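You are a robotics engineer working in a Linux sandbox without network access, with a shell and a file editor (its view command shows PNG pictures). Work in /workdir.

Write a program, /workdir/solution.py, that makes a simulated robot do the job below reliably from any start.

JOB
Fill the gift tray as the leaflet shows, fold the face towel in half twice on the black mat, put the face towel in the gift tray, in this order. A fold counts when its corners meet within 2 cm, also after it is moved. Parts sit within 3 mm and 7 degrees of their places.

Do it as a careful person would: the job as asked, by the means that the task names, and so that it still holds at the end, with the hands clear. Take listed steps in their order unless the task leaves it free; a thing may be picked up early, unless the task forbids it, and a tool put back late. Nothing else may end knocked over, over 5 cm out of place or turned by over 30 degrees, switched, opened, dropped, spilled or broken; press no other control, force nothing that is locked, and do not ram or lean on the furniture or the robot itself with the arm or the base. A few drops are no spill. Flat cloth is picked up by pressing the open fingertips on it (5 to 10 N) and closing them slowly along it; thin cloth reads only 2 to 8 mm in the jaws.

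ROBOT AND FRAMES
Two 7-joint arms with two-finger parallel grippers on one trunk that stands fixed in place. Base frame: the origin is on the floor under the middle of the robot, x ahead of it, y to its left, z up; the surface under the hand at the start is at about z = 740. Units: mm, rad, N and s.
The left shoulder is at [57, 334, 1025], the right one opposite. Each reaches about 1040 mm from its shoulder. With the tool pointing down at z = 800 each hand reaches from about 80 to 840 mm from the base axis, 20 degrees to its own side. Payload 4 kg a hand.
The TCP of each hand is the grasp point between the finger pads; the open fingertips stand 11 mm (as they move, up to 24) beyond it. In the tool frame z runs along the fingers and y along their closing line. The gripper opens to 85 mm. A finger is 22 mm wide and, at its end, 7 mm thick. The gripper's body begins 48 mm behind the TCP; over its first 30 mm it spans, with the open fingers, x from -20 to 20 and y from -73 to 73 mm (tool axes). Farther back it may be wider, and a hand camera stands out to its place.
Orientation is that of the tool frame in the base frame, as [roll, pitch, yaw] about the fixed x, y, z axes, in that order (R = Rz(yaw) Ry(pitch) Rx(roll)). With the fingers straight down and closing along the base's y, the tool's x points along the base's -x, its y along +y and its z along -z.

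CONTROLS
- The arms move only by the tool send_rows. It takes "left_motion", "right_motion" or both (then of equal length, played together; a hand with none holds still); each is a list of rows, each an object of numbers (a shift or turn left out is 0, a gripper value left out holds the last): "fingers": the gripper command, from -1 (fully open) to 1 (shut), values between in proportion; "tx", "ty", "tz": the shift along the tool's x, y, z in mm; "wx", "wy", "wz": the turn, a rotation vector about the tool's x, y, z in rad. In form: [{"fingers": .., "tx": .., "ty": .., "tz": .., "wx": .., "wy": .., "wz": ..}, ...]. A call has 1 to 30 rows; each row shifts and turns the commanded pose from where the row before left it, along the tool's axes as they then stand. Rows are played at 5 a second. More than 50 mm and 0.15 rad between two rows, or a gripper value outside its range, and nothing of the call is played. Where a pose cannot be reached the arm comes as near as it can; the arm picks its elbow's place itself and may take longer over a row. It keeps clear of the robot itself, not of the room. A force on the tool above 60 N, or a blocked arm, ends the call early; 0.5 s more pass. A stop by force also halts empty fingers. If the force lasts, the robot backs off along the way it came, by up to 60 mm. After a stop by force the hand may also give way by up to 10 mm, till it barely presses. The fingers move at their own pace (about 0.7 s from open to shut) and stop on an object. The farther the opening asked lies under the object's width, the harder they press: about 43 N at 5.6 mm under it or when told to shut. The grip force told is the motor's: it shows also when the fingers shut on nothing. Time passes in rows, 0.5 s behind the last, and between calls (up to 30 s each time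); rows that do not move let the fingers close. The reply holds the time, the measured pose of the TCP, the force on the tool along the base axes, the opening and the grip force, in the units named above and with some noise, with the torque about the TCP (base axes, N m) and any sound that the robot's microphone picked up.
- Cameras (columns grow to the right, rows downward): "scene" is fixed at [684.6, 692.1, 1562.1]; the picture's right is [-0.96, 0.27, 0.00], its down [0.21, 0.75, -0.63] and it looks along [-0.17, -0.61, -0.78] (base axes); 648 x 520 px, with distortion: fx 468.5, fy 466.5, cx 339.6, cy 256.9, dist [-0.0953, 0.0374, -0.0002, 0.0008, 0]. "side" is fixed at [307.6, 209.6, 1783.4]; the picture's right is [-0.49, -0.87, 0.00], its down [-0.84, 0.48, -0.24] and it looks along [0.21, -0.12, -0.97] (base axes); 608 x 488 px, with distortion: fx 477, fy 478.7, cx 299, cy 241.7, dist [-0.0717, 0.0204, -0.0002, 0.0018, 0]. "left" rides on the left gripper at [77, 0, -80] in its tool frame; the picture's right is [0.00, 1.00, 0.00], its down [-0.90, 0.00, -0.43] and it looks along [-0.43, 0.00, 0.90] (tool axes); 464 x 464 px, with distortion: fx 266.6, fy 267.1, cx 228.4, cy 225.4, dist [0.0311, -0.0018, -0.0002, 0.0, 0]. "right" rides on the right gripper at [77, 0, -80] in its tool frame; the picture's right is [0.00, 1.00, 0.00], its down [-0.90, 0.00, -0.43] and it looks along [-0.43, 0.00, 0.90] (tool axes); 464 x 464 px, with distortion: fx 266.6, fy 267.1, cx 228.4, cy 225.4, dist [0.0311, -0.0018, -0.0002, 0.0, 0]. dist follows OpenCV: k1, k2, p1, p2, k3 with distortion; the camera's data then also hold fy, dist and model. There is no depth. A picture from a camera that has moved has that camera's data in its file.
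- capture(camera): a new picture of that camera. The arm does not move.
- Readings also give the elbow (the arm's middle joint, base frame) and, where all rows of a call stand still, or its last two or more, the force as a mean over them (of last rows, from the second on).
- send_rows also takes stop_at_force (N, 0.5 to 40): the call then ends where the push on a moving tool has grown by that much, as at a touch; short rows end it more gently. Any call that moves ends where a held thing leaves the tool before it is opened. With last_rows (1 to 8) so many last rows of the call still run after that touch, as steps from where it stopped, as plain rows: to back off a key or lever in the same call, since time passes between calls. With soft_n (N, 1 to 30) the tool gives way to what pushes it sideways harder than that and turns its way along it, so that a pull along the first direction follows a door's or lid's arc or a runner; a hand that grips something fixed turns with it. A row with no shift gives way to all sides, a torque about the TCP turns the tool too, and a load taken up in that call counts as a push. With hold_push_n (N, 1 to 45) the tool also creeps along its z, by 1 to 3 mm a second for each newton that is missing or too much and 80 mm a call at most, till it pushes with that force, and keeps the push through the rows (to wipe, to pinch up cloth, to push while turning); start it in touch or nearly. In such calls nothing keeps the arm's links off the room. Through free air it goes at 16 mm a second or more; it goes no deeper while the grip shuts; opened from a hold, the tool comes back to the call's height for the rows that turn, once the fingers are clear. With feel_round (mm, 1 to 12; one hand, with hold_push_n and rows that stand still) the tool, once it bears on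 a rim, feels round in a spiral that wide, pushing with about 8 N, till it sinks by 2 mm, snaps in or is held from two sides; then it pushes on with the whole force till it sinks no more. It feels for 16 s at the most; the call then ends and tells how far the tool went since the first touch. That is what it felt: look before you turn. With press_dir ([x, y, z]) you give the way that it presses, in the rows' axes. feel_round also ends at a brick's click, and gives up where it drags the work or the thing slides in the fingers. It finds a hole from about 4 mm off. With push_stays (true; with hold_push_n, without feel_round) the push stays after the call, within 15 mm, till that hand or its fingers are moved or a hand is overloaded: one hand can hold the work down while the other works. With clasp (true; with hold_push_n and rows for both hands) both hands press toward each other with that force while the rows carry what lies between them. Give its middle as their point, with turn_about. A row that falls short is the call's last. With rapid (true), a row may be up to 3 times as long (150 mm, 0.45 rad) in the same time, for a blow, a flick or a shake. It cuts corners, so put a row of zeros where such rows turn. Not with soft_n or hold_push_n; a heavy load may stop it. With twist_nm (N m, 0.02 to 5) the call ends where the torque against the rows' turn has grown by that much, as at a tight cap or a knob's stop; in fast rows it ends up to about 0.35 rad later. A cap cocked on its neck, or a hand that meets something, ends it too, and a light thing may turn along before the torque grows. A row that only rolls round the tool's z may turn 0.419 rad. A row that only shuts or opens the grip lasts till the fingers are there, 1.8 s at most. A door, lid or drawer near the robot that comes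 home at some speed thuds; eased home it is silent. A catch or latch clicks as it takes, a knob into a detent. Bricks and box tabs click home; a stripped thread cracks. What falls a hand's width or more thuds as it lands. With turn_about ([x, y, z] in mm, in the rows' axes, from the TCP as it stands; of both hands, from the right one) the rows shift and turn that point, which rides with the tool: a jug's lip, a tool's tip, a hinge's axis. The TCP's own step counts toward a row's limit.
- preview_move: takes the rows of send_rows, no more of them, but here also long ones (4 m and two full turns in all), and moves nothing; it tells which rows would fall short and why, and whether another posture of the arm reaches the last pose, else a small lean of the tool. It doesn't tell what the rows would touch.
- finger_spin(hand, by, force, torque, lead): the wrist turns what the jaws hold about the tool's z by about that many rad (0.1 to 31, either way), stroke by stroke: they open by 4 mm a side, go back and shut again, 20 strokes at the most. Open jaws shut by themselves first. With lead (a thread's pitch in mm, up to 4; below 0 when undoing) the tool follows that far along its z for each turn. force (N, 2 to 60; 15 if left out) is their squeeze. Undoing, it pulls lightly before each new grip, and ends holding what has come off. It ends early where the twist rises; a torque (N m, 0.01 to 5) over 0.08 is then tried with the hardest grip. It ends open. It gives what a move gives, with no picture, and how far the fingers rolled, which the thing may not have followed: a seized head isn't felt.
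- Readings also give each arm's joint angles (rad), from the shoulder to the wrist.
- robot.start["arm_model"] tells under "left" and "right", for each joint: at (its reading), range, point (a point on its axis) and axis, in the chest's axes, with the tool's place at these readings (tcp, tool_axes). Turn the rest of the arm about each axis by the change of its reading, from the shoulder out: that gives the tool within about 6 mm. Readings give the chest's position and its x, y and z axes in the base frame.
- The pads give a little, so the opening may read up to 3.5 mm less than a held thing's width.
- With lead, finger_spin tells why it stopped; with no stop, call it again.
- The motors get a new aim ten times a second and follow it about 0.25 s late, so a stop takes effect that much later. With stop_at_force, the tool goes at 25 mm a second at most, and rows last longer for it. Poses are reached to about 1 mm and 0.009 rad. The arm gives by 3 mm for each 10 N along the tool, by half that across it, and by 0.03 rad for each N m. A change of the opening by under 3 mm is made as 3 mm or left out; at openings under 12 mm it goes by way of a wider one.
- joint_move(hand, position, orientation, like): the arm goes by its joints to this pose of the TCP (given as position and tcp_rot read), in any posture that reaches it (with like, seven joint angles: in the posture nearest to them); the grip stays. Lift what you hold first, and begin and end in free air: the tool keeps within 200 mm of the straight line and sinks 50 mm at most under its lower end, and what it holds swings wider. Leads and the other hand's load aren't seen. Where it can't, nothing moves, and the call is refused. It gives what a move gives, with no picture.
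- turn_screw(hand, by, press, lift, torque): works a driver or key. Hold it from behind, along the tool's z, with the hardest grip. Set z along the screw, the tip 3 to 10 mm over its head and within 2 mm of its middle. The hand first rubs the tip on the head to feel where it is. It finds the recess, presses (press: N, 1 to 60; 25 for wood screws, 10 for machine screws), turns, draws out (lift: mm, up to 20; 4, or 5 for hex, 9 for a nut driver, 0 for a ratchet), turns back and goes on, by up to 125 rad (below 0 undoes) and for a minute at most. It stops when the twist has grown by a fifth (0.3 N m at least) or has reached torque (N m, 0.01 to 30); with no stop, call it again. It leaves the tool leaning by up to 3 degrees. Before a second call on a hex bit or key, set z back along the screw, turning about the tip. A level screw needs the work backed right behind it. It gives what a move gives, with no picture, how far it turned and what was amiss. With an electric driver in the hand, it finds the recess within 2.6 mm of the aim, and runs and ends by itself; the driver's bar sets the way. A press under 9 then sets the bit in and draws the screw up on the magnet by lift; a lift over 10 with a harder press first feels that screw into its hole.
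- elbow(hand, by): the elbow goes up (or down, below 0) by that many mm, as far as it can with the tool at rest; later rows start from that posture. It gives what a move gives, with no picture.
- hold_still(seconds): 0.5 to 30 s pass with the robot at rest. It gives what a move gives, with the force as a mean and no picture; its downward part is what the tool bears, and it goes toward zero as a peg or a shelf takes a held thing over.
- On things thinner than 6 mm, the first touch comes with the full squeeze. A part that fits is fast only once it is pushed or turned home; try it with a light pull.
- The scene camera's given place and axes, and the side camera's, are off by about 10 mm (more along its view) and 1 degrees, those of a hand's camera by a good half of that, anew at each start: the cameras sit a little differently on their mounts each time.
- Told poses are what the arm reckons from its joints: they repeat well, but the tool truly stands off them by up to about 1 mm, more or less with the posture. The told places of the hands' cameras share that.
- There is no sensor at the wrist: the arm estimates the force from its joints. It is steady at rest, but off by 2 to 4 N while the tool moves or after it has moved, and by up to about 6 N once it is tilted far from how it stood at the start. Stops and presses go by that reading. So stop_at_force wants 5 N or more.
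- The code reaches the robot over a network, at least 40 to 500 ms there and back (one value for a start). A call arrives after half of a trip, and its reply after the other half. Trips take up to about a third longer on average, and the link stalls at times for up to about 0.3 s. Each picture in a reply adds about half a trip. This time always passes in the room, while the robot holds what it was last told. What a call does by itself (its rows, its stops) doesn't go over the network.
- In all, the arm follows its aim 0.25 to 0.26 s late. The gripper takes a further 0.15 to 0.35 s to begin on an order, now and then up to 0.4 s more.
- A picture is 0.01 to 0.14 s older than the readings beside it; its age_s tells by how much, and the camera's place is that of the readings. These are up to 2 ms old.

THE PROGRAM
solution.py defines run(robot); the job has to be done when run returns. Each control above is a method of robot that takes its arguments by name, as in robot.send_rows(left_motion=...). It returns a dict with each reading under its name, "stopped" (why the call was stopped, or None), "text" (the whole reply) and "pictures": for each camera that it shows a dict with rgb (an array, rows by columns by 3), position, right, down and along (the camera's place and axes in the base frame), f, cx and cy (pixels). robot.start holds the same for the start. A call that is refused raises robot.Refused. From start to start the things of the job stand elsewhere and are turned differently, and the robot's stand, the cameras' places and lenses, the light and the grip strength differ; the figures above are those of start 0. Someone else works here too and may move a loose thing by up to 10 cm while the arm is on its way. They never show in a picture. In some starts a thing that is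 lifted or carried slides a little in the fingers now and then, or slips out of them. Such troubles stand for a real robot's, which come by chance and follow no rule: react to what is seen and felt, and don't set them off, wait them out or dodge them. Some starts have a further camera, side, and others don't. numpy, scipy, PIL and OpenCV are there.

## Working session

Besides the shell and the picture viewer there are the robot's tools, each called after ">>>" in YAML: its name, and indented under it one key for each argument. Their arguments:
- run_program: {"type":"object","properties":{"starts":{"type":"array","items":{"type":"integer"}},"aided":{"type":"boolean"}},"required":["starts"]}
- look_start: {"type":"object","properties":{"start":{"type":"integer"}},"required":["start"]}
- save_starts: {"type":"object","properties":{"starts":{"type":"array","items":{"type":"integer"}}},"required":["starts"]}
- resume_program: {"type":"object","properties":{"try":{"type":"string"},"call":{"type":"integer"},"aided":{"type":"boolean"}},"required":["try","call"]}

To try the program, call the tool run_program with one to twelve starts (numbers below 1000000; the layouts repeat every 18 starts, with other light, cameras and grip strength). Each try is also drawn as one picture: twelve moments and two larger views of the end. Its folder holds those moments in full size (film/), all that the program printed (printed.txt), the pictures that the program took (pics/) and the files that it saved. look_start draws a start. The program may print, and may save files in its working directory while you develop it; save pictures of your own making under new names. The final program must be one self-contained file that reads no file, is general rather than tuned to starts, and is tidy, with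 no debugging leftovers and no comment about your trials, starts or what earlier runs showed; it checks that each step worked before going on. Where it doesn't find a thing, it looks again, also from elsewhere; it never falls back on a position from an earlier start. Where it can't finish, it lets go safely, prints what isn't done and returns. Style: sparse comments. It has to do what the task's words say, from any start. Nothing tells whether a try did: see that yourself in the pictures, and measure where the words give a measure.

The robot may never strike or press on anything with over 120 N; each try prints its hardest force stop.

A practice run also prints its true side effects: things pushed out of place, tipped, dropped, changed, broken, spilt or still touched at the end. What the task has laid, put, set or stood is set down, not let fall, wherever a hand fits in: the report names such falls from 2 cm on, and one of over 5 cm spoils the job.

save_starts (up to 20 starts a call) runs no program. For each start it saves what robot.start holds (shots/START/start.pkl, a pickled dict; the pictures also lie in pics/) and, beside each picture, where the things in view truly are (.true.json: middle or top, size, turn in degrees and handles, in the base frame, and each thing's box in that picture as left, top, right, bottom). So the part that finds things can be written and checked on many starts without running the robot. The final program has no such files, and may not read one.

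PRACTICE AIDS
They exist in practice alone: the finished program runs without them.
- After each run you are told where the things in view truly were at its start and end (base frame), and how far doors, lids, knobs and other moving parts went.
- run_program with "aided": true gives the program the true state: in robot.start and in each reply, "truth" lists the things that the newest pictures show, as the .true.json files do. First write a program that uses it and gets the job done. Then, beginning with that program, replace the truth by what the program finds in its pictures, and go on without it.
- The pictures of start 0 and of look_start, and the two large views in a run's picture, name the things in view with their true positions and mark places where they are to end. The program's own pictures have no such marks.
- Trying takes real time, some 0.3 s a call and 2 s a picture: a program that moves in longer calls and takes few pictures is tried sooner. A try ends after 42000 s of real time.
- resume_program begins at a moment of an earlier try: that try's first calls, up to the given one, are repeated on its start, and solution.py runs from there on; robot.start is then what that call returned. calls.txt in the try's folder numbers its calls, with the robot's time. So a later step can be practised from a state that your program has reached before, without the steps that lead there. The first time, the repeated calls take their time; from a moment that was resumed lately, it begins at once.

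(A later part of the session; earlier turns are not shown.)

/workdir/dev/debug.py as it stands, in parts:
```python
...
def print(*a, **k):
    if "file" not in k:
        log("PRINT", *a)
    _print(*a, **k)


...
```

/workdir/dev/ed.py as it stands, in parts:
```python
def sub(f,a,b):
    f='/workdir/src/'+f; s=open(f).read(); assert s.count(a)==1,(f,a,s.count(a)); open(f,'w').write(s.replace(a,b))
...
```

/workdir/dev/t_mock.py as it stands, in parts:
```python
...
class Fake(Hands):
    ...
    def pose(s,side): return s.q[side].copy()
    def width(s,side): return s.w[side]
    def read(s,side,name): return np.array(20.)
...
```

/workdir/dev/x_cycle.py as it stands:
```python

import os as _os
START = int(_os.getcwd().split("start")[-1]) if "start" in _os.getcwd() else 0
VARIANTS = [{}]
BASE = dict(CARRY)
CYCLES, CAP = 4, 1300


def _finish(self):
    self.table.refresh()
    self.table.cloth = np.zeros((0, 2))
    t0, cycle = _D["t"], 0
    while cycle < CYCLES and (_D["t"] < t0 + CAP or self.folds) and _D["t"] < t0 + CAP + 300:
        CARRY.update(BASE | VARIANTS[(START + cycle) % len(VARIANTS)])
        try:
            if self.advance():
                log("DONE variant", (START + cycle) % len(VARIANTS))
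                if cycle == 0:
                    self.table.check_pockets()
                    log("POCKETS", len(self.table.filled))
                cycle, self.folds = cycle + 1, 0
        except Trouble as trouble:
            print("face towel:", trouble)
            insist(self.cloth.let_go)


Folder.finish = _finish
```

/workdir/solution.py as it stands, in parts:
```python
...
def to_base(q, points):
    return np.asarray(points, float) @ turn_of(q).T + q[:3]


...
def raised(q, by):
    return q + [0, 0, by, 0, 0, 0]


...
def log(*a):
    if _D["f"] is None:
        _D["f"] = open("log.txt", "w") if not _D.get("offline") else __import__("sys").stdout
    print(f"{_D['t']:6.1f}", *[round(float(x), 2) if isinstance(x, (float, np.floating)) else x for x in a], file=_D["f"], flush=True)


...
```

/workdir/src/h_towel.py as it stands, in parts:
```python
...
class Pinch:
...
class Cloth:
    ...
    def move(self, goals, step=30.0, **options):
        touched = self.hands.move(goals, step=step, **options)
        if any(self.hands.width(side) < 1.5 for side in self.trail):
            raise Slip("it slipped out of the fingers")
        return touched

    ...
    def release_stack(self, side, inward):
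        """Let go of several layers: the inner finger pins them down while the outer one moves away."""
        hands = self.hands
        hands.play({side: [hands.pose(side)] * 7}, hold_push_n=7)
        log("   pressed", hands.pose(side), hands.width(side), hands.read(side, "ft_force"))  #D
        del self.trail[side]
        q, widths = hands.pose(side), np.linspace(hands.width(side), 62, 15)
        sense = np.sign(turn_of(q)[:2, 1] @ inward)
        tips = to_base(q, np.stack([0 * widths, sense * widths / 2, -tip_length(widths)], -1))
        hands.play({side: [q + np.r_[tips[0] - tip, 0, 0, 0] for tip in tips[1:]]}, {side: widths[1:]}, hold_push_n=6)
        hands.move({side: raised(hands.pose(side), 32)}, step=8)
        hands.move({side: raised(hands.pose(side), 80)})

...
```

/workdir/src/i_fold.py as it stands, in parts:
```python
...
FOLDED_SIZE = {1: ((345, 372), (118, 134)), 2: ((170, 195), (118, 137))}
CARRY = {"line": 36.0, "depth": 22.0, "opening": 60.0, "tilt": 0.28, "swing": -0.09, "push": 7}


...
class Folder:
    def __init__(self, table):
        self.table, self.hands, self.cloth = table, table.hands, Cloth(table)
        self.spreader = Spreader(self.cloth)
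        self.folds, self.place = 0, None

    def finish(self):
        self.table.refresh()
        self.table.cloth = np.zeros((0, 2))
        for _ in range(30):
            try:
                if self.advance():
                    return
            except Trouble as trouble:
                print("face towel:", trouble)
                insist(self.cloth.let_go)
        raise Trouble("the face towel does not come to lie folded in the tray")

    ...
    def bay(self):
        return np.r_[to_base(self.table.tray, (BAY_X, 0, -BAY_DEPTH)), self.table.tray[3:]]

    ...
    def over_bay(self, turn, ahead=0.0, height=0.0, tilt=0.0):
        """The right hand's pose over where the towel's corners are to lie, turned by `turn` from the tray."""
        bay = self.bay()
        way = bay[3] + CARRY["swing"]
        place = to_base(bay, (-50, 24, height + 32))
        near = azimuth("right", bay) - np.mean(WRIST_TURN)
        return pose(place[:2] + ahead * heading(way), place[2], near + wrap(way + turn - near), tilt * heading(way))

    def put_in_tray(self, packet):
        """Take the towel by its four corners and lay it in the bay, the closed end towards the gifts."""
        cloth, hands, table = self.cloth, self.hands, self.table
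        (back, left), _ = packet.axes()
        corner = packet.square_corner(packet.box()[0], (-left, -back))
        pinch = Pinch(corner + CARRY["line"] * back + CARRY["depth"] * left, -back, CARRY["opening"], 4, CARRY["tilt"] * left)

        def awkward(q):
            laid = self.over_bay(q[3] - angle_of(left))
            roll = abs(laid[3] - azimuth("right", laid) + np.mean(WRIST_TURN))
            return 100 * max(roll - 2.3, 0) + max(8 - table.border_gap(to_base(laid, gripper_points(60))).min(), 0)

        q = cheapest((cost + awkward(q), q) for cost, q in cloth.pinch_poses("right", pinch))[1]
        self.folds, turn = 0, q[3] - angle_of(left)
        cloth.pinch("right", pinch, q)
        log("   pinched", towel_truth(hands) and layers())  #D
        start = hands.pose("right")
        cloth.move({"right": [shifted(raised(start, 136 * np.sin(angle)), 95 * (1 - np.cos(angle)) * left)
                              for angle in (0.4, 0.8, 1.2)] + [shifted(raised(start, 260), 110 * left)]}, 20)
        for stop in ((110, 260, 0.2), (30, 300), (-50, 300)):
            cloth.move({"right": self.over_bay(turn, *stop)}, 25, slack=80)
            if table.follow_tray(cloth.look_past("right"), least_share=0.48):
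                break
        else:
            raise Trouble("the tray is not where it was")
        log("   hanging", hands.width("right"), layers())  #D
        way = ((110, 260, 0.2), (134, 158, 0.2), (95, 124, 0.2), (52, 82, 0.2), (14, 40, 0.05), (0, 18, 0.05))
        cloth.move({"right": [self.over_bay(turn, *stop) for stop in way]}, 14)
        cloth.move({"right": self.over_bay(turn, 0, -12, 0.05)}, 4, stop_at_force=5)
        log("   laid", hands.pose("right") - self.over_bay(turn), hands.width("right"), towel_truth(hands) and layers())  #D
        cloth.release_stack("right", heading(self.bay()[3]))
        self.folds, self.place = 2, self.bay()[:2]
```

```bash
cd /workdir && grep -h "out of bay" runs/030_*/log.txt | python -c "
import sys,numpy as np
for l in sys.stdin:
    b=np.array(eval(l[l.index('[['):])); print('%d..%d y %d..%d'%(b[:,0].min(),b[:,0].max(),b[:,1].min(),b[:,1].max()),end=' | ')
"
```

```text
-103..83 y -68..69 | -102..87 y -74..74 | -107..83 y -74..68 | -104..90 y -67..68 | -106..83 y -75..74 | -100..89 y -70..70 | -101..96 y -76..67 | -97..101 y -77..70 | -98..102 y -72..79 | -96..90 y -75..62 | -99..85 y -75..66 | -100..108 y -79..80 | -92..104 y -77..72 | -96..87 y -67..72 | -94..90 y -73..63 | -96..84 y -71..65 | -106..84 y -67..78 | -98..96 y -71..72 | -102..95 y -73..82 | -98..97 y -68..70 | -93..97 y -73..74 | -96..89 y -79..64 | -100..86 y -78..66 | 
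```

```bash
cd /workdir && python - <<'EOF'
exec(open('/workdir/dev/ed.py').read())
sub('i_fold.py','''CARRY = {"line": 36.0, "depth": 22.0, "opening": 60.0, "tilt": 0.28, "swing": -0.09, "push": 7}
''','''FULL_GRIP = 8.7     # the least opening of jaws that have all four layers
CARRY = {"line": 36.0, "opening": 60.0, "push": 7}
''')
sub('i_fold.py','''        way = bay[3] + CARRY["swing"]
        place = to_base(bay, (-50, 24, height + 32))
''','''        way = bay[3] - (64 - CARRY["line"]) / 310
        place = to_base(bay, (-75 + CARRY["opening"] / 2, 60 - CARRY["line"], height + 32))
''')
sub('i_fold.py','''        pinch = Pinch(corner + CARRY["line"] * back + CARRY["depth"] * left, -back, CARRY["opening"], 4, CARRY["tilt"] * left)
''','''        pinch = Pinch(corner + CARRY["line"] * back + (CARRY["opening"] / 2 - 8) * left, -back, CARRY["opening"], 4, 16.8 / CARRY["opening"] * left, CARRY["push"])
''')
sub('i_fold.py','''        start = hands.pose("right")
        cloth.move({"right": [shifted''','''        start = hands.pose("right")
        cloth.move({"right": raised(start, 30)}, 8)
        log("   lifted", hands.width("right"), CARRY)  #D
        self.regripped = hands.width("right") < FULL_GRIP and not self.regripped
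        if self.regripped:
            cloth.move({"right": raised(start, 4)}, 8)
            cloth.release_stack("right", left)
            self.folds = 2
            return
        cloth.move({"right": [shifted''')
sub('i_fold.py','''        self.folds, self.place = 0, None
''','''        self.folds, self.place, self.regripped = 0, None, False
''')
sub('i_fold.py','''        for _ in range(30):''','''        for _ in range(70):''')
sub('h_towel.py','''np.linspace(hands.width(side), 62, 15)''','''np.linspace(hands.width(side), CARRY["opening"], 15)''')
s=open('/workdir/dev/x_cycle.py').read()
s=s.replace('VARIANTS = [{}]','VARIANTS = [{"line": l, "opening": o, "push": p} for l, o, p in ((36, 61, 7), (50, 73, 11), (36, 73, 7), (50, 61, 11), (36, 61, 11), (50, 73, 7), (36, 73, 11), (50, 61, 7))]').replace('CYCLES, CAP = 4, 1300','CYCLES, CAP = 5, 1500')
open('/workdir/dev/x_cycle.py','w').write(s)
EOF
cat dev/t_mock.py | head -40; dev/mk.sh dev/x_cycle.py; python -m pyflakes solution.py 2>&1 | head
```

```text
# kinematic dry run of the fold code with a drawn towel
exec(open('/workdir/dev/lab.py').read())
log_call=lambda *a:None; log_capture=lambda *a:None; towel_truth=lambda *a:""
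class Fake(Hands):
    def __init__(s):
        s.q={"left":pose((450,300),1050),"right":pose((450,-300),1050,-0.3)}; s.w={k:85. for k in SIDES}; s.mount={k:np.zeros(6) for k in SIDES}; s.box=None
    def pose(s,side): return s.q[side].copy()
    def width(s,side): return s.w[side]
    def read(s,side,name): return np.array(20.)
    def play(s,paths,widths=None,slack=15,**o):
        for side,p in paths.items():
            rows=s.rows(side,p,(widths or {}).get(side))
            for r in rows: assert norm([r['tx'],r['ty'],r['tz']])<50 and norm([r['wx'],r['wy'],r['wz']])<0.15
            for q in p:
                roll=SIGN[side]*(q[3]-azimuth(side,q))
                if not -0.2<roll<5.8: print('ROLL',side,roll)
            s.q[side]=p[-1]
            if 'fingers' in rows[-1]: s.w[side]=max((1-rows[-1]['fingers'])*42.5,5)
        return 'stop_at_force' in o
    def look(s,side):
        q=s.q[side]; R=turn_of(q)@TOOL_AXES
        p=dict(position=q[:3]+R@[77,0,-80],right=R@[0,1,0],down=R@[-.9026,0,-.4305],along=R@[-.4305,0,.9026],f=266.,cx=230.,cy=230.,rgb=np.full((464,464,3),90,np.uint8))
        v=View(p,np.zeros(6)); c,size=s.box
        cv2.fillConvexPoly(p['rgb'],cv2.convexHull(v.project(to_base(c,flat(rectangle(size,inset=0)[0]))).round().astype(np.int32)),(220,205,90))
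        return View(p,s.mount[side],s.w[side])
Table.find_tray_again=lambda s:None; Table.follow_tray=lambda *a,**k:True
for yaw in np.arange(-3,3.2,1.0):
    h=Fake(); t=Table(h); t.mat=pose((500,50),742); t.tray=pose((520,-300),770,yaw); t.filled=list(PARTS); t.places={p:t.pocket(p) for p in PARTS}
    f=Folder(t); f.folds,f.place=1,np.array([440.,80]); h.box=(pose((440,80),750),(128,360))
    f.advance(); h.box=(pose((440,10),758),(128,186)); f.advance()
    h.box=(pose(f.bay(),758,yaw),(186,128)); print(yaw,f.advance(),h.q['right'])
python3.13: No module named pyflakes
```

```bash
cd /workdir && sed -i 's/v=View(p,np.zeros(6)); c,size/v=View(p,np.zeros(6),85); c,size/; s/(128,186)); f.advance()$/(128,186)); f.advance(); f.advance()/' dev/t_mock.py && python dev/t_mock.py 2>&1 | grep -v "^ *0.0" | tail
```

```text
-3.0 True [ 591.48 -295.51 1010.     -0.04    0.      0.  ]
-2.0 True [ 573.23 -271.08 1010.      0.      0.      0.  ]
-1.0 True [ 542.82 -273.24 1010.      0.      0.      0.  ]
1.0 True [ 542.82 -326.76 1010.     -0.09    0.      0.  ]
2.0 True [ 573.23 -328.92 1010.     -0.1     0.      0.  ]
3.0 True [ 591.48 -304.49 1010.     -0.05    0.      0.  ]
```

>>> run_program:
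  starts: [36,37,38,39,40,42,45,46,48,49,50,52]
  aided: true

```text
start 36: the program ran to its end; ended at 2394 s after 931 calls; force stops 0; side effects: none; picture: runs/037_start36/film.png
truly, at the start (base frame, mm): gift tray middle [574.0, -136.0, 757.0], turned -176.0 degrees; face cream jar middle [689.0, 401.0, 762.0], turned -8.0 degrees; serum bottle middle [845.0, 312.0, 784.0], turned 141.0 degrees; wrapped soap middle [485.0, 378.0, 765.0], turned -40.0 degrees; lip balm middle [420.0, 386.0, 773.0], turned 75.0 degrees; roll-on perfume middle [835.0, 421.0, 780.0], turned -174.0 degrees; face towel middle [643.0, 217.0, 760.0], its own corners [[579.0, 208.0, 745.0], [629.0, 109.0, 747.0], [777.0, 289.0, 743.0], [528.0, 328.0, 745.0]], 41% lying open; black mat top [575.0, 130.0, 742.0], turned 90.0 degrees; gift tray top [571.0, -104.0, 747.0], turned 4.0 degrees; yellow nail polish middle [506.0, -405.0, 774.0], turned -90.0 degrees; blue nail polish middle [572.0, -405.0, 774.0], turned -90.0 degrees; lipstick cap middle [440.0, -405.0, 760.0], turned 90.0 degrees; beige foundation bottle middle [638.0, -405.0, 776.0], turned -90.0 degrees; saddle hook middle [506.0, 535.0, 771.0], turned -90.0 degrees; cream foundation bottle middle [704.0, -405.0, 776.0], turned -90.0 degrees; lipstick cap middle [506.0, -470.0, 760.0], turned 90.0 degrees
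truly, at the end (base frame, mm): gift tray middle [574.0, -137.0, 757.0], turned -176.0 degrees; face cream jar middle [649.0, -250.0, 774.0], turned 156.0 degrees; serum bottle middle [508.0, -260.0, 796.0], turned -28.0 degrees; wrapped soap middle [574.0, -256.0, 777.0], turned -176.0 degrees; lip balm middle [606.0, -253.0, 786.0], turned -124.0 degrees; roll-on perfume middle [543.0, -258.0, 792.0], turned -28.0 degrees; face towel middle [578.0, 252.0, 767.0], its own corners [[441.0, 216.0, 748.0], [612.0, 183.0, 746.0], [637.0, 188.0, 745.0], [565.0, 261.0, 775.0]], 21% lying open; black mat top [575.0, 130.0, 742.0], turned 90.0 degrees; gift tray top [572.0, -104.0, 747.0], turned 4.0 degrees; blue nail polish middle [572.0, -405.0, 774.0], turned -90.0 degrees; beige foundation bottle middle [638.0, -405.0, 776.0], turned -90.0 degrees; yellow nail polish middle [506.0, -405.0, 774.0], turned -90.0 degrees; cream foundation bottle middle [704.0, -405.0, 776.0], turned -90.0 degrees; teal nail polish middle [572.0, -470.0, 774.0], turned -90.0 degrees; green nail polish middle [638.0, -470.0, 774.0], turned -90.0 degrees; lipstick cap middle [440.0, -405.0, 760.0], turned 90.0 degrees
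face cream jar: it slipped out of the fingers
face cream jar: it slipped out of the fingers
lip balm: it slipped out of the fingers
lip balm: it slipped out of the fingers
lip balm: it does not sit in its pocket
roll-on perfume: it slipped out of the fingers
face towel: it slipped out of the fingers
face towel: it slipped out of the fingers
face towel: the fingers did not get hold of the towel
Done.

start 37: the program ran to its end; ended at 2047 s after 835 calls; force stops 0; side effects: none; picture: runs/037_start37/film.png
truly, at the start (base frame, mm): gift tray middle [627.0, -392.0, 755.0], turned -93.0 degrees; face cream jar middle [612.0, 232.0, 762.0], turned -157.0 degrees; serum bottle middle [798.0, 262.0, 784.0], turned -156.0 degrees; wrapped soap middle [728.0, 224.0, 765.0], turned 98.0 degrees; lip balm middle [519.0, 206.0, 773.0], turned -70.0 degrees; roll-on perfume middle [757.0, 167.0, 780.0], turned -138.0 degrees; face towel middle [545.0, 12.0, 760.0], its own corners [[479.0, -6.0, 745.0], [544.0, -93.0, 747.0], [674.0, 88.0, 747.0], [426.0, 71.0, 747.0]], 36% lying open; black mat top [575.0, -20.0, 742.0], turned 90.0 degrees; gift tray top [594.0, -390.0, 745.0], turned 87.0 degrees; hook rack sign middle [495.0, 675.0, 766.0], turned -90.0 degrees; notched bar middle [430.0, 675.0, 749.0], turned -90.0 degrees; saddle hook middle [506.0, 475.0, 771.0], turned -90.0 degrees; saddle hook middle [506.0, 430.0, 771.0], turned -90.0 degrees; hook rack base middle [615.0, 675.0, 751.0], turned -90.0 degrees; hook holder middle [527.0, 430.0, 760.0], turned -90.0 degrees; rack post middle [655.0, 475.0, 818.0], turned 90.0 degrees
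truly, at the end (base frame, mm): gift tray middle [622.0, -392.0, 755.0], turned -93.0 degrees; face cream jar middle [744.0, -331.0, 774.0], turned -24.0 degrees; serum bottle middle [737.0, -473.0, 796.0], turned -19.0 degrees; wrapped soap middle [740.0, -406.0, 777.0], turned -93.0 degrees; lip balm middle [742.0, -376.0, 785.0], turned 62.0 degrees; roll-on perfume middle [739.0, -438.0, 792.0], turned -13.0 degrees; face towel middle [582.0, -390.0, 760.0], its own corners [[506.0, -327.0, 750.0], [506.0, -334.0, 756.0], [504.0, -332.0, 765.0], [506.0, -332.0, 774.0]], 24% lying open; black mat top [575.0, -20.0, 742.0], turned 90.0 degrees; gift tray top [590.0, -390.0, 745.0], turned 87.0 degrees; cream foundation bottle middle [704.0, -555.0, 776.0], turned -90.0 degrees; brown foundation bottle middle [704.0, -620.0, 776.0], turned -90.0 degrees; beige foundation bottle middle [638.0, -555.0, 776.0], turned -90.0 degrees; green nail polish middle [638.0, -620.0, 774.0], turned -90.0 degrees; lipstick cap middle [704.0, -685.0, 760.0], turned 90.0 degrees; blue nail polish middle [572.0, -555.0, 774.0], turned -90.0 degrees; orange lipstick middle [638.0, -685.0, 772.0], turned -90.0 degrees
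face cream jar: the fingers did not close on it
face towel: its corners do not meet
face towel: its corners do not meet
face towel: it slipped out of the fingers
face towel: it slipped out of the fingers
face towel: it slipped out of the fingers
face towel: its corners do not meet
Done.

start 38: the program ran to its end; ended at 2259 s after 864 calls; force stops 0; side effects: none; picture: runs/037_start38/film.png
truly, at the start (base frame, mm): gift tray middle [440.0, -274.0, 757.0], turned -68.0 degrees; face cream jar middle [258.0, 226.0, 762.0], turned 107.0 degrees; serum bottle middle [610.0, 88.0, 784.0], turned 80.0 degrees; wrapped soap middle [486.0, 246.0, 765.0], turned -91.0 degrees; lip balm middle [695.0, 143.0, 773.0], turned -59.0 degrees; roll-on perfume middle [684.0, 216.0, 780.0], turned -34.0 degrees; face towel middle [419.0, 46.0, 761.0], its own corners [[342.0, 9.0, 745.0], [441.0, -55.0, 748.0], [524.0, 168.0, 746.0], [299.0, 73.0, 745.0]], 36% lying open; black mat top [425.0, -20.0, 742.0], turned 90.0 degrees; gift tray top [410.0, -286.0, 746.0], turned 112.0 degrees; rack post middle [505.0, 405.0, 818.0], turned 90.0 degrees; saddle hook middle [356.0, 385.0, 771.0], turned -90.0 degrees; beige foundation bottle middle [488.0, -555.0, 776.0], turned -90.0 degrees; blue nail polish middle [422.0, -555.0, 774.0], turned -90.0 degrees; cream foundation bottle middle [554.0, -555.0, 776.0], turned -90.0 degrees; gift tray leaflet middle [768.0, -112.0, 873.0], turned -94.0 degrees; yellow nail polish middle [356.0, -555.0, 774.0], turned -90.0 degrees
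truly, at the end (base frame, mm): gift tray middle [439.0, -275.0, 757.0], turned -68.0 degrees; face cream jar middle [523.0, -168.0, 777.0], turned -141.0 degrees; serum bottle middle [577.0, -300.0, 797.0], turned -144.0 degrees; wrapped soap middle [552.0, -238.0, 779.0], turned 113.0 degrees; lip balm middle [540.0, -209.0, 788.0], turned 80.0 degrees; roll-on perfume middle [564.0, -267.0, 794.0], turned 86.0 degrees; face towel middle [367.0, 63.0, 748.0], its own corners [[306.0, 234.0, 757.0], [310.0, 246.0, 743.0], [301.0, -110.0, 747.0], [308.0, -117.0, 759.0]], 52% lying open; black mat top [425.0, -20.0, 742.0], turned 90.0 degrees; gift tray top [409.0, -287.0, 746.0], turned 112.0 degrees; saddle hook middle [356.0, 385.0, 771.0], turned -90.0 degrees; gift tray leaflet middle [768.0, -112.0, 873.0], turned -94.0 degrees; saddle hook middle [356.0, 430.0, 771.0], turned -90.0 degrees; rack post middle [505.0, 405.0, 818.0], turned 90.0 degrees; hook holder middle [377.0, 430.0, 760.0], turned -90.0 degrees; saddle hook middle [356.0, 475.0, 771.0], turned -90.0 degrees; rack post middle [505.0, 475.0, 818.0], turned 90.0 degrees
face towel: the fingers did not get hold of the towel
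face towel: the fingers did not get hold of the towel
Done.

start 39: the program ran to its end; ended at 504 s after 230 calls; force stops 0; side effects: gt roller is still touched; picture: runs/037_start39/film.png
truly, at the start (base frame, mm): gift tray middle [522.0, -100.0, 757.0], turned 176.0 degrees; face cream jar middle [550.0, 367.0, 762.0], turned 24.0 degrees; serum bottle middle [709.0, 163.0, 784.0], turned -111.0 degrees; wrapped soap middle [411.0, 393.0, 765.0], turned -135.0 degrees; lip balm middle [492.0, 439.0, 773.0], turned 109.0 degrees; roll-on perfume middle [660.0, 388.0, 780.0], turned -154.0 degrees; face towel middle [542.0, 227.0, 764.0], its own corners [[480.0, 208.0, 745.0], [559.0, 125.0, 747.0], [629.0, 344.0, 746.0], [463.0, 192.0, 790.0]], 30% lying open; black mat top [525.0, 130.0, 742.0], turned 90.0 degrees; gift tray top [524.0, -67.0, 747.0], turned -4.0 degrees; saddle hook middle [456.0, 535.0, 771.0], turned -90.0 degrees; saddle hook middle [456.0, 580.0, 771.0], turned -90.0 degrees; rack post middle [605.0, 555.0, 818.0], turned 90.0 degrees; hook holder middle [478.0, 580.0, 760.0], turned -90.0 degrees; saddle hook middle [456.0, 625.0, 771.0], turned -90.0 degrees
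truly, at the end (base frame, mm): gift tray middle [522.0, -100.0, 757.0], turned 176.0 degrees; face cream jar middle [582.0, -222.0, 774.0], turned 35.0 degrees; serum bottle middle [709.0, 163.0, 784.0], turned -111.0 degrees; wrapped soap middle [506.0, -218.0, 777.0], turned 176.0 degrees; lip balm middle [537.0, -219.0, 786.0], turned 120.0 degrees; roll-on perfume middle [397.0, 143.0, 839.0], turned -82.0 degrees; face towel middle [542.0, 227.0, 764.0], its own corners [[480.0, 208.0, 745.0], [559.0, 125.0, 747.0], [629.0, 344.0, 746.0], [463.0, 192.0, 790.0]], 30% lying open; black mat top [525.0, 130.0, 742.0], turned 90.0 degrees; gift tray top [524.0, -67.0, 747.0], turned -4.0 degrees; yellow nail polish middle [456.0, -405.0, 774.0], turned -90.0 degrees; blue nail polish middle [522.0, -405.0, 774.0], turned -90.0 degrees; lipstick cap middle [390.0, -405.0, 760.0], turned 90.0 degrees; beige foundation bottle middle [588.0, -405.0, 776.0], turned -90.0 degrees; lipstick cap middle [456.0, -470.0, 760.0], turned 90.0 degrees; teal nail polish middle [522.0, -470.0, 774.0], turned -90.0 degrees; lipstick cap middle [390.0, -470.0, 760.0], turned 90.0 degrees
wrapped soap: it slipped out of the fingers
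roll-on perfume: it slipped out of the fingers
roll-on perfume: the left hand fell short of its aim
Stopped: the left hand fell short of its aim. Not done: fill the gift tray; fold the face towel twice and put it in the gift tray; see that the gifts still sit in their pockets.

start 40: the program ran to its end; ended at 2217 s after 983 calls; force stops 0; side effects: none; picture: runs/037_start40/film.png
truly, at the start (base frame, mm): gift tray middle [593.0, -261.0, 755.0], turned 86.0 degrees; face cream jar middle [730.0, 394.0, 762.0], turned -72.0 degrees; serum bottle middle [526.0, 377.0, 784.0], turned -140.0 degrees; wrapped soap middle [460.0, 387.0, 765.0], turned -97.0 degrees; lip balm middle [574.0, 370.0, 773.0], turned 128.0 degrees; roll-on perfume middle [619.0, 382.0, 780.0], turned -17.0 degrees; face towel middle [605.0, 156.0, 762.0], its own corners [[529.0, 155.0, 745.0], [593.0, 57.0, 747.0], [725.0, 237.0, 745.0], [512.0, 150.0, 764.0]], 30% lying open; black mat top [575.0, 130.0, 742.0], turned 90.0 degrees; gift tray top [625.0, -263.0, 745.0], turned -94.0 degrees; saddle hook middle [506.0, 535.0, 771.0], turned -90.0 degrees; yellow nail polish middle [506.0, -405.0, 774.0], turned -90.0 degrees; blue nail polish middle [572.0, -405.0, 774.0], turned -90.0 degrees; lipstick cap middle [440.0, -405.0, 760.0], turned 90.0 degrees; saddle hook middle [506.0, 580.0, 771.0], turned -90.0 degrees; rack post middle [655.0, 555.0, 818.0], turned 90.0 degrees; beige foundation bottle middle [638.0, -405.0, 776.0], turned -90.0 degrees
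truly, at the end (base frame, mm): gift tray middle [593.0, -261.0, 755.0], turned 86.0 degrees; face cream jar middle [471.0, -321.0, 774.0], turned -136.0 degrees; serum bottle middle [480.0, -179.0, 796.0], turned 157.0 degrees; wrapped soap middle [475.0, -245.0, 777.0], turned -94.0 degrees; lip balm middle [474.0, -276.0, 785.0], turned 63.0 degrees; roll-on perfume middle [477.0, -214.0, 792.0], turned -82.0 degrees; face towel middle [508.0, 124.0, 749.0], its own corners [[446.0, -48.0, 749.0], [450.0, -56.0, 761.0], [440.0, 292.0, 758.0], [447.0, 305.0, 749.0]], 51% lying open; black mat top [575.0, 130.0, 742.0], turned 90.0 degrees; gift tray top [626.0, -264.0, 745.0], turned -94.0 degrees; yellow nail polish middle [506.0, -405.0, 774.0], turned -90.0 degrees; blue nail polish middle [572.0, -405.0, 774.0], turned -90.0 degrees; lipstick cap middle [440.0, -405.0, 760.0], turned 90.0 degrees; beige foundation bottle middle [638.0, -405.0, 776.0], turned -90.0 degrees; lipstick cap middle [506.0, -470.0, 760.0], turned 90.0 degrees; teal nail polish middle [572.0, -470.0, 774.0], turned -90.0 degrees; cream foundation bottle middle [704.0, -405.0, 776.0], turned -90.0 degrees
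face towel: its corners do not meet
face towel: it slipped out of the fingers
face towel: it slipped out of the fingers
face towel: it slipped out of the fingers
face towel: the towel's corner is not where it was
Done.

start 42: the program ran to its end; ended at 2179 s after 910 calls; force stops 0; side effects: none; picture: runs/037_start42/film.png
truly, at the start (base frame, mm): gift tray middle [542.0, -226.0, 756.0], turned 79.0 degrees; face cream jar middle [562.0, 367.0, 762.0], turned -72.0 degrees; serum bottle middle [466.0, 363.0, 784.0], turned 45.0 degrees; wrapped soap middle [412.0, 354.0, 765.0], turned -11.0 degrees; lip balm middle [621.0, 310.0, 773.0], turned -20.0 degrees; roll-on perfume middle [675.0, 378.0, 780.0], turned -180.0 degrees; face towel middle [520.0, 81.0, 761.0], its own corners [[448.0, 63.0, 745.0], [521.0, -24.0, 748.0], [649.0, 166.0, 746.0], [408.0, 129.0, 762.0]], 35% lying open; black mat top [525.0, 80.0, 742.0], turned 90.0 degrees; gift tray top [574.0, -232.0, 746.0], turned -101.0 degrees; saddle hook middle [456.0, 485.0, 771.0], turned -90.0 degrees; rack post middle [605.0, 505.0, 818.0], turned 90.0 degrees; saddle hook middle [456.0, 530.0, 771.0], turned -90.0 degrees; hook holder middle [478.0, 530.0, 760.0], turned -90.0 degrees; saddle hook middle [456.0, 575.0, 771.0], turned -90.0 degrees; rack post middle [605.0, 575.0, 818.0], turned 90.0 degrees
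truly, at the end (base frame, mm): gift tray middle [543.0, -227.0, 756.0], turned 79.0 degrees; face cream jar middle [415.0, -271.0, 774.0], turned -159.0 degrees; serum bottle middle [442.0, -131.0, 798.0], turned -9.0 degrees; wrapped soap middle [428.0, -197.0, 778.0], turned -100.0 degrees; lip balm middle [423.0, -227.0, 786.0], turned -90.0 degrees; roll-on perfume middle [434.0, -165.0, 794.0], turned 110.0 degrees; face towel middle [578.0, -235.0, 758.0], its own corners [[652.0, -308.0, 759.0], [651.0, -294.0, 772.0], [650.0, -306.0, 748.0], [654.0, -303.0, 753.0]], 26% lying open; black mat top [525.0, 80.0, 742.0], turned 90.0 degrees; gift tray top [575.0, -232.0, 746.0], turned -101.0 degrees; saddle hook middle [456.0, 485.0, 771.0], turned -90.0 degrees; saddle hook middle [456.0, 530.0, 771.0], turned -90.0 degrees; yellow nail polish middle [456.0, -455.0, 774.0], turned -90.0 degrees; blue nail polish middle [522.0, -455.0, 774.0], turned -90.0 degrees; saddle hook middle [456.0, 575.0, 771.0], turned -90.0 degrees; rack post middle [605.0, 505.0, 818.0], turned 90.0 degrees; lipstick cap middle [390.0, -455.0, 760.0], turned 90.0 degrees
serum bottle: it slipped out of the fingers
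Done.

start 45: the program ran to its end; ended at 2271 s after 941 calls; force stops 0; side effects: none; picture: runs/037_start45/film.png
truly, at the start (base frame, mm): gift tray middle [443.0, -302.0, 755.0], turned 87.0 degrees; face cream jar middle [435.0, 269.0, 762.0], turned 122.0 degrees; serum bottle middle [241.0, 321.0, 784.0], turned -170.0 degrees; wrapped soap middle [234.0, 43.0, 765.0], turned -175.0 degrees; lip balm middle [339.0, 305.0, 773.0], turned -172.0 degrees; roll-on perfume middle [586.0, 323.0, 780.0], turned -89.0 degrees; face towel middle [431.0, 105.0, 762.0], its own corners [[367.0, 90.0, 745.0], [440.0, 3.0, 748.0], [531.0, 211.0, 746.0], [350.0, 79.0, 782.0]], 30% lying open; black mat top [425.0, 30.0, 742.0], turned 90.0 degrees; gift tray top [476.0, -303.0, 745.0], turned -93.0 degrees; rack post middle [505.0, 455.0, 818.0], turned 90.0 degrees; gift tray leaflet middle [762.0, -69.0, 873.0], turned -86.0 degrees; saddle hook middle [356.0, 435.0, 771.0], turned -90.0 degrees; saddle hook middle [356.0, 480.0, 771.0], turned -90.0 degrees; rack post middle [505.0, 525.0, 818.0], turned 90.0 degrees; hook holder middle [378.0, 480.0, 760.0], turned -90.0 degrees; beige foundation bottle middle [488.0, -505.0, 776.0], turned -90.0 degrees
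truly, at the end (base frame, mm): gift tray middle [447.0, -303.0, 755.0], turned 86.0 degrees; face cream jar middle [324.0, -361.0, 774.0], turned 43.0 degrees; serum bottle middle [335.0, -219.0, 796.0], turned 109.0 degrees; wrapped soap middle [329.0, -286.0, 777.0], turned 86.0 degrees; lip balm middle [327.0, -317.0, 785.0], turned 110.0 degrees; roll-on perfume middle [332.0, -254.0, 792.0], turned -168.0 degrees; face towel middle [413.0, 30.0, 746.0], its own corners [[288.0, -144.0, 745.0], [507.0, -141.0, 755.0], [534.0, 206.0, 750.0], [284.0, 203.0, 745.0]], 95% lying open; black mat top [425.0, 30.0, 742.0], turned 90.0 degrees; gift tray top [479.0, -306.0, 745.0], turned -94.0 degrees; yellow nail polish middle [356.0, -505.0, 774.0], turned -90.0 degrees; blue nail polish middle [422.0, -505.0, 774.0], turned -90.0 degrees; saddle hook middle [356.0, 435.0, 771.0], turned -90.0 degrees; beige foundation bottle middle [488.0, -505.0, 776.0], turned -90.0 degrees; lipstick cap middle [290.0, -505.0, 760.0], turned 90.0 degrees; cream foundation bottle middle [554.0, -505.0, 776.0], turned -90.0 degrees; saddle hook middle [356.0, 480.0, 771.0], turned -90.0 degrees
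face towel: it slipped out of the fingers
face towel: it slipped out of the fingers
face towel: the fingers did not get hold of the towel
face towel: its corners do not meet
face towel: it slipped out of the fingers
face towel: it slipped out of the fingers
face towel: it does not come to lie flat
Done.

start 46: the program ran to its end; ended at 2758 s after 1089 calls; force stops 0; side effects: none; picture: runs/037_start46/film.png
truly, at the start (base frame, mm): gift tray middle [527.0, -235.0, 756.0], turned -165.0 degrees; face cream jar middle [409.0, 390.0, 762.0], turned -123.0 degrees; serum bottle middle [615.0, 351.0, 784.0], turned 48.0 degrees; wrapped soap middle [355.0, 311.0, 765.0], turned 82.0 degrees; lip balm middle [496.0, 352.0, 773.0], turned 157.0 degrees; roll-on perfume middle [707.0, 287.0, 780.0], turned -125.0 degrees; face towel middle [519.0, 146.0, 762.0], its own corners [[440.0, 136.0, 745.0], [519.0, 42.0, 749.0], [629.0, 239.0, 746.0], [433.0, 265.0, 745.0]], 35% lying open; black mat top [525.0, 80.0, 742.0], turned 90.0 degrees; gift tray top [519.0, -204.0, 747.0], turned 15.0 degrees; saddle hook middle [456.0, 485.0, 771.0], turned -90.0 degrees; rack post middle [605.0, 505.0, 818.0], turned 90.0 degrees; saddle hook middle [456.0, 530.0, 771.0], turned -90.0 degrees; blue nail polish middle [522.0, -455.0, 774.0], turned -90.0 degrees; beige foundation bottle middle [588.0, -455.0, 776.0], turned -90.0 degrees; yellow nail polish middle [456.0, -455.0, 774.0], turned -90.0 degrees; hook holder middle [477.0, 530.0, 760.0], turned -90.0 degrees
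truly, at the end (base frame, mm): gift tray middle [527.0, -234.0, 756.0], turned -165.0 degrees; face cream jar middle [622.0, -331.0, 774.0], turned 106.0 degrees; serum bottle middle [485.0, -368.0, 796.0], turned 50.0 degrees; wrapped soap middle [549.0, -351.0, 777.0], turned 15.0 degrees; lip balm middle [579.0, -342.0, 786.0], turned 103.0 degrees; roll-on perfume middle [519.0, -359.0, 792.0], turned 96.0 degrees; face towel middle [470.0, 135.0, 748.0], its own corners [[412.0, -47.0, 756.0], [410.0, -42.0, 745.0], [405.0, 312.0, 743.0], [405.0, 304.0, 758.0]], 53% lying open; black mat top [525.0, 80.0, 742.0], turned 90.0 degrees; gift tray top [519.0, -202.0, 747.0], turned 15.0 degrees; beige foundation bottle middle [588.0, -455.0, 776.0], turned -90.0 degrees; blue nail polish middle [522.0, -455.0, 774.0], turned -90.0 degrees; cream foundation bottle middle [654.0, -455.0, 776.0], turned -90.0 degrees; green nail polish middle [588.0, -520.0, 774.0], turned -90.0 degrees; yellow nail polish middle [456.0, -455.0, 774.0], turned -90.0 degrees; teal nail polish middle [522.0, -520.0, 774.0], turned -90.0 degrees; brown foundation bottle middle [654.0, -520.0, 776.0], turned -90.0 degrees
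lip balm: it slipped out of the fingers
lip balm: it does not sit in its pocket
serum bottle: it slipped out of the fingers
serum bottle: it slipped out of the fingers
Done.

start 48: the program ran to its end; ended at 2167 s after 820 calls; force stops 0; side effects: none; picture: runs/037_start48/film.png
truly, at the start (base frame, mm): gift tray middle [400.0, -268.0, 757.0], turned -171.0 degrees; face cream jar middle [485.0, 308.0, 762.0], turned -137.0 degrees; serum bottle middle [298.0, 220.0, 784.0], turned 176.0 degrees; wrapped soap middle [428.0, 223.0, 765.0], turned 134.0 degrees; lip balm middle [673.0, 164.0, 773.0], turned 19.0 degrees; roll-on perfume middle [355.0, 245.0, 780.0], turned -149.0 degrees; face towel middle [414.0, 48.0, 762.0], its own corners [[325.0, 41.0, 745.0], [392.0, -51.0, 747.0], [558.0, 99.0, 751.0], [331.0, 55.0, 781.0]], 32% lying open; black mat top [425.0, -20.0, 742.0], turned 90.0 degrees; gift tray top [395.0, -236.0, 747.0], turned 9.0 degrees; gift tray leaflet middle [776.0, -87.0, 873.0], turned -100.0 degrees; rack post middle [505.0, 405.0, 818.0], turned 90.0 degrees; saddle hook middle [356.0, 385.0, 771.0], turned -90.0 degrees; beige foundation bottle middle [488.0, -555.0, 776.0], turned -90.0 degrees; cream foundation bottle middle [554.0, -555.0, 776.0], turned -90.0 degrees; blue nail polish middle [422.0, -555.0, 774.0], turned -90.0 degrees; yellow nail polish middle [356.0, -555.0, 774.0], turned -90.0 degrees
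truly, at the end (base frame, mm): gift tray middle [399.0, -265.0, 757.0], turned -171.0 degrees; face cream jar middle [485.0, -371.0, 775.0], turned 97.0 degrees; serum bottle middle [345.0, -395.0, 796.0], turned -2.0 degrees; wrapped soap middle [410.0, -383.0, 777.0], turned 9.0 degrees; lip balm middle [441.0, -378.0, 786.0], turned -137.0 degrees; roll-on perfume middle [379.0, -389.0, 792.0], turned 56.0 degrees; face towel middle [425.0, 102.0, 745.0], its own corners [[312.0, -86.0, 745.0], [559.0, -64.0, 745.0], [536.0, 286.0, 743.0], [294.0, 269.0, 743.0]], 98% lying open; black mat top [425.0, -20.0, 742.0], turned 90.0 degrees; gift tray top [394.0, -233.0, 747.0], turned 9.0 degrees; rack post middle [505.0, 405.0, 818.0], turned 90.0 degrees; blue nail polish middle [422.0, -555.0, 774.0], turned -90.0 degrees; beige foundation bottle middle [488.0, -555.0, 776.0], turned -90.0 degrees; saddle hook middle [356.0, 385.0, 771.0], turned -90.0 degrees; yellow nail polish middle [356.0, -555.0, 774.0], turned -90.0 degrees; rack post middle [505.0, 475.0, 818.0], turned 90.0 degrees; cream foundation bottle middle [554.0, -555.0, 776.0], turned -90.0 degrees
serum bottle: it slipped out of the fingers
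face towel: it slipped out of the fingers
face towel: it slipped out of the fingers
Done.

start 49: the program ran to its end; ended at 2274 s after 957 calls; force stops 0; side effects: none; picture: runs/037_start49/film.png
truly, at the start (base frame, mm): gift tray middle [568.0, -149.0, 756.0], turned -139.0 degrees; face cream jar middle [534.0, 403.0, 762.0], turned -168.0 degrees; serum bottle middle [838.0, 413.0, 784.0], turned -102.0 degrees; wrapped soap middle [685.0, 433.0, 765.0], turned -159.0 degrees; lip balm middle [735.0, 391.0, 773.0], turned 120.0 degrees; roll-on perfume middle [671.0, 366.0, 780.0], turned 76.0 degrees; face towel middle [570.0, 196.0, 762.0], its own corners [[504.0, 183.0, 745.0], [570.0, 92.0, 749.0], [685.0, 296.0, 746.0], [464.0, 242.0, 755.0]], 33% lying open; black mat top [575.0, 130.0, 742.0], turned 90.0 degrees; gift tray top [546.0, -124.0, 747.0], turned 41.0 degrees; saddle hook middle [506.0, 535.0, 771.0], turned -90.0 degrees; rack post middle [655.0, 555.0, 818.0], turned 90.0 degrees; saddle hook middle [506.0, 580.0, 771.0], turned -90.0 degrees; hook holder middle [528.0, 580.0, 760.0], turned -90.0 degrees; saddle hook middle [506.0, 625.0, 771.0], turned -90.0 degrees; rack post middle [655.0, 625.0, 818.0], turned 90.0 degrees; lipstick cap middle [440.0, -405.0, 760.0], turned 90.0 degrees
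truly, at the end (base frame, mm): gift tray middle [563.0, -146.0, 756.0], turned -139.0 degrees; face cream jar middle [692.0, -190.0, 775.0], turned 84.0 degrees; serum bottle middle [585.0, -285.0, 796.0], turned 149.0 degrees; wrapped soap middle [635.0, -241.0, 778.0], turned 41.0 degrees; lip balm middle [659.0, -220.0, 786.0], turned 11.0 degrees; roll-on perfume middle [611.0, -261.0, 793.0], turned -33.0 degrees; face towel middle [534.0, -119.0, 760.0], its own corners [[537.0, -29.0, 785.0], [524.0, -17.0, 764.0], [523.0, -23.0, 759.0], [516.0, -17.0, 750.0]], 26% lying open; black mat top [575.0, 130.0, 742.0], turned 90.0 degrees; gift tray top [542.0, -122.0, 747.0], turned 41.0 degrees; cream foundation bottle middle [704.0, -405.0, 776.0], turned -90.0 degrees; beige foundation bottle middle [638.0, -405.0, 776.0], turned -90.0 degrees; blue nail polish middle [572.0, -405.0, 774.0], turned -90.0 degrees; brown foundation bottle middle [704.0, -470.0, 776.0], turned -90.0 degrees; green nail polish middle [638.0, -470.0, 774.0], turned -90.0 degrees; yellow nail polish middle [506.0, -405.0, 774.0], turned -90.0 degrees; teal nail polish middle [572.0, -470.0, 774.0], turned -90.0 degrees
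Done.

start 50: the program ran to its end; ended at 2085 s after 826 calls; force stops 0; side effects: none; picture: runs/037_start50/film.png
truly, at the start (base frame, mm): gift tray middle [454.0, -187.0, 757.0], turned 143.0 degrees; face cream jar middle [773.0, 271.0, 762.0], turned -3.0 degrees; serum bottle middle [651.0, 351.0, 784.0], turned 66.0 degrees; wrapped soap middle [514.0, 362.0, 765.0], turned -25.0 degrees; lip balm middle [437.0, 340.0, 773.0], turned 6.0 degrees; roll-on perfume middle [282.0, 352.0, 780.0], turned -56.0 degrees; face towel middle [431.0, 173.0, 763.0], its own corners [[375.0, 150.0, 745.0], [455.0, 72.0, 747.0], [509.0, 297.0, 746.0], [366.0, 129.0, 769.0]], 30% lying open; black mat top [425.0, 80.0, 742.0], turned 90.0 degrees; gift tray top [474.0, -161.0, 747.0], turned -37.0 degrees; rack post middle [505.0, 505.0, 818.0], turned 90.0 degrees; saddle hook middle [356.0, 485.0, 771.0], turned -90.0 degrees; rack post middle [505.0, 575.0, 818.0], turned 90.0 degrees; gift tray leaflet middle [754.0, -19.0, 873.0], turned -86.0 degrees; saddle hook middle [356.0, 530.0, 771.0], turned -90.0 degrees; hook holder middle [378.0, 530.0, 760.0], turned -90.0 degrees; saddle hook middle [356.0, 575.0, 771.0], turned -90.0 degrees
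truly, at the end (base frame, mm): gift tray middle [455.0, -185.0, 757.0], turned 143.0 degrees; face cream jar middle [438.0, -320.0, 774.0], turned -38.0 degrees; serum bottle middle [324.0, -235.0, 797.0], turned 44.0 degrees; wrapped soap middle [377.0, -275.0, 778.0], turned 143.0 degrees; lip balm middle [402.0, -294.0, 786.0], turned -16.0 degrees; roll-on perfume middle [352.0, -256.0, 793.0], turned -79.0 degrees; face towel middle [473.0, -162.0, 760.0], its own corners [[571.0, -126.0, 766.0], [571.0, -123.0, 758.0], [570.0, -121.0, 750.0], [564.0, -141.0, 750.0]], 27% lying open; black mat top [425.0, 80.0, 742.0], turned 90.0 degrees; gift tray top [475.0, -159.0, 747.0], turned -37.0 degrees; yellow nail polish middle [356.0, -455.0, 774.0], turned -90.0 degrees; lipstick cap middle [290.0, -455.0, 760.0], turned 90.0 degrees; blue nail polish middle [422.0, -455.0, 774.0], turned -90.0 degrees; beige foundation bottle middle [488.0, -455.0, 776.0], turned -90.0 degrees; lipstick cap middle [356.0, -520.0, 760.0], turned 90.0 degrees; lipstick cap middle [290.0, -520.0, 760.0], turned 90.0 degrees; teal nail polish middle [422.0, -520.0, 774.0], turned -90.0 degrees
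face cream jar: it slipped out of the fingers
wrapped soap: it slipped out of the fingers
face towel: the fingers did not get hold of the towel
face towel: the fingers did not get hold of the towel
face towel: the fingers did not get hold of the towel
Done.

start 52: the program ran to its end; ended at 1910 s after 868 calls; force stops 0; side effects: none; picture: runs/037_start52/film.png
truly, at the start (base frame, mm): gift tray middle [570.0, -228.0, 757.0], turned -61.0 degrees; face cream jar middle [594.0, 322.0, 762.0], turned -95.0 degrees; serum bottle middle [511.0, 304.0, 784.0], turned -103.0 degrees; wrapped soap middle [458.0, 260.0, 765.0], turned -87.0 degrees; lip balm middle [831.0, 121.0, 773.0], turned 26.0 degrees; roll-on perfume middle [758.0, 291.0, 780.0], turned -74.0 degrees; face towel middle [516.0, 129.0, 762.0], its own corners [[455.0, 99.0, 745.0], [545.0, 30.0, 748.0], [590.0, 262.0, 744.0], [420.0, 95.0, 784.0]], 31% lying open; black mat top [575.0, 30.0, 742.0], turned 90.0 degrees; gift tray top [542.0, -244.0, 746.0], turned 119.0 degrees; yellow nail polish middle [506.0, -505.0, 774.0], turned -90.0 degrees; blue nail polish middle [572.0, -505.0, 774.0], turned -90.0 degrees; lipstick cap middle [440.0, -505.0, 760.0], turned 90.0 degrees; saddle hook middle [506.0, 435.0, 771.0], turned -90.0 degrees; beige foundation bottle middle [638.0, -505.0, 776.0], turned -90.0 degrees; saddle hook middle [506.0, 480.0, 771.0], turned -90.0 degrees
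truly, at the end (base frame, mm): gift tray middle [567.0, -229.0, 757.0], turned -61.0 degrees; face cream jar middle [638.0, -113.0, 777.0], turned 61.0 degrees; serum bottle middle [707.0, -237.0, 797.0], turned 46.0 degrees; wrapped soap middle [674.0, -179.0, 779.0], turned 120.0 degrees; lip balm middle [660.0, -152.0, 788.0], turned 177.0 degrees; roll-on perfume middle [690.0, -207.0, 794.0], turned 69.0 degrees; face towel middle [535.0, -248.0, 760.0], its own corners [[439.0, -241.0, 755.0], [430.0, -237.0, 749.0], [435.0, -236.0, 769.0], [432.0, -235.0, 760.0]], 26% lying open; black mat top [575.0, 30.0, 742.0], turned 90.0 degrees; gift tray top [539.0, -245.0, 746.0], turned 119.0 degrees; cream foundation bottle middle [704.0, -505.0, 776.0], turned -90.0 degrees; gift tray leaflet middle [960.0, -87.0, 873.0], turned -90.0 degrees; beige foundation bottle middle [638.0, -505.0, 776.0], turned -90.0 degrees; saddle hook middle [506.0, 480.0, 771.0], turned -90.0 degrees; saddle hook middle [506.0, 525.0, 771.0], turned -90.0 degrees; saddle hook middle [506.0, 435.0, 771.0], turned -90.0 degrees; hook holder middle [527.0, 480.0, 760.0], turned -90.0 degrees
face towel: it slipped out of the fingers
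face towel: its corners do not meet
face towel: it slipped out of the fingers
face towel: its corners do not meet
face towel: it slipped out of the fingers
Done.
```

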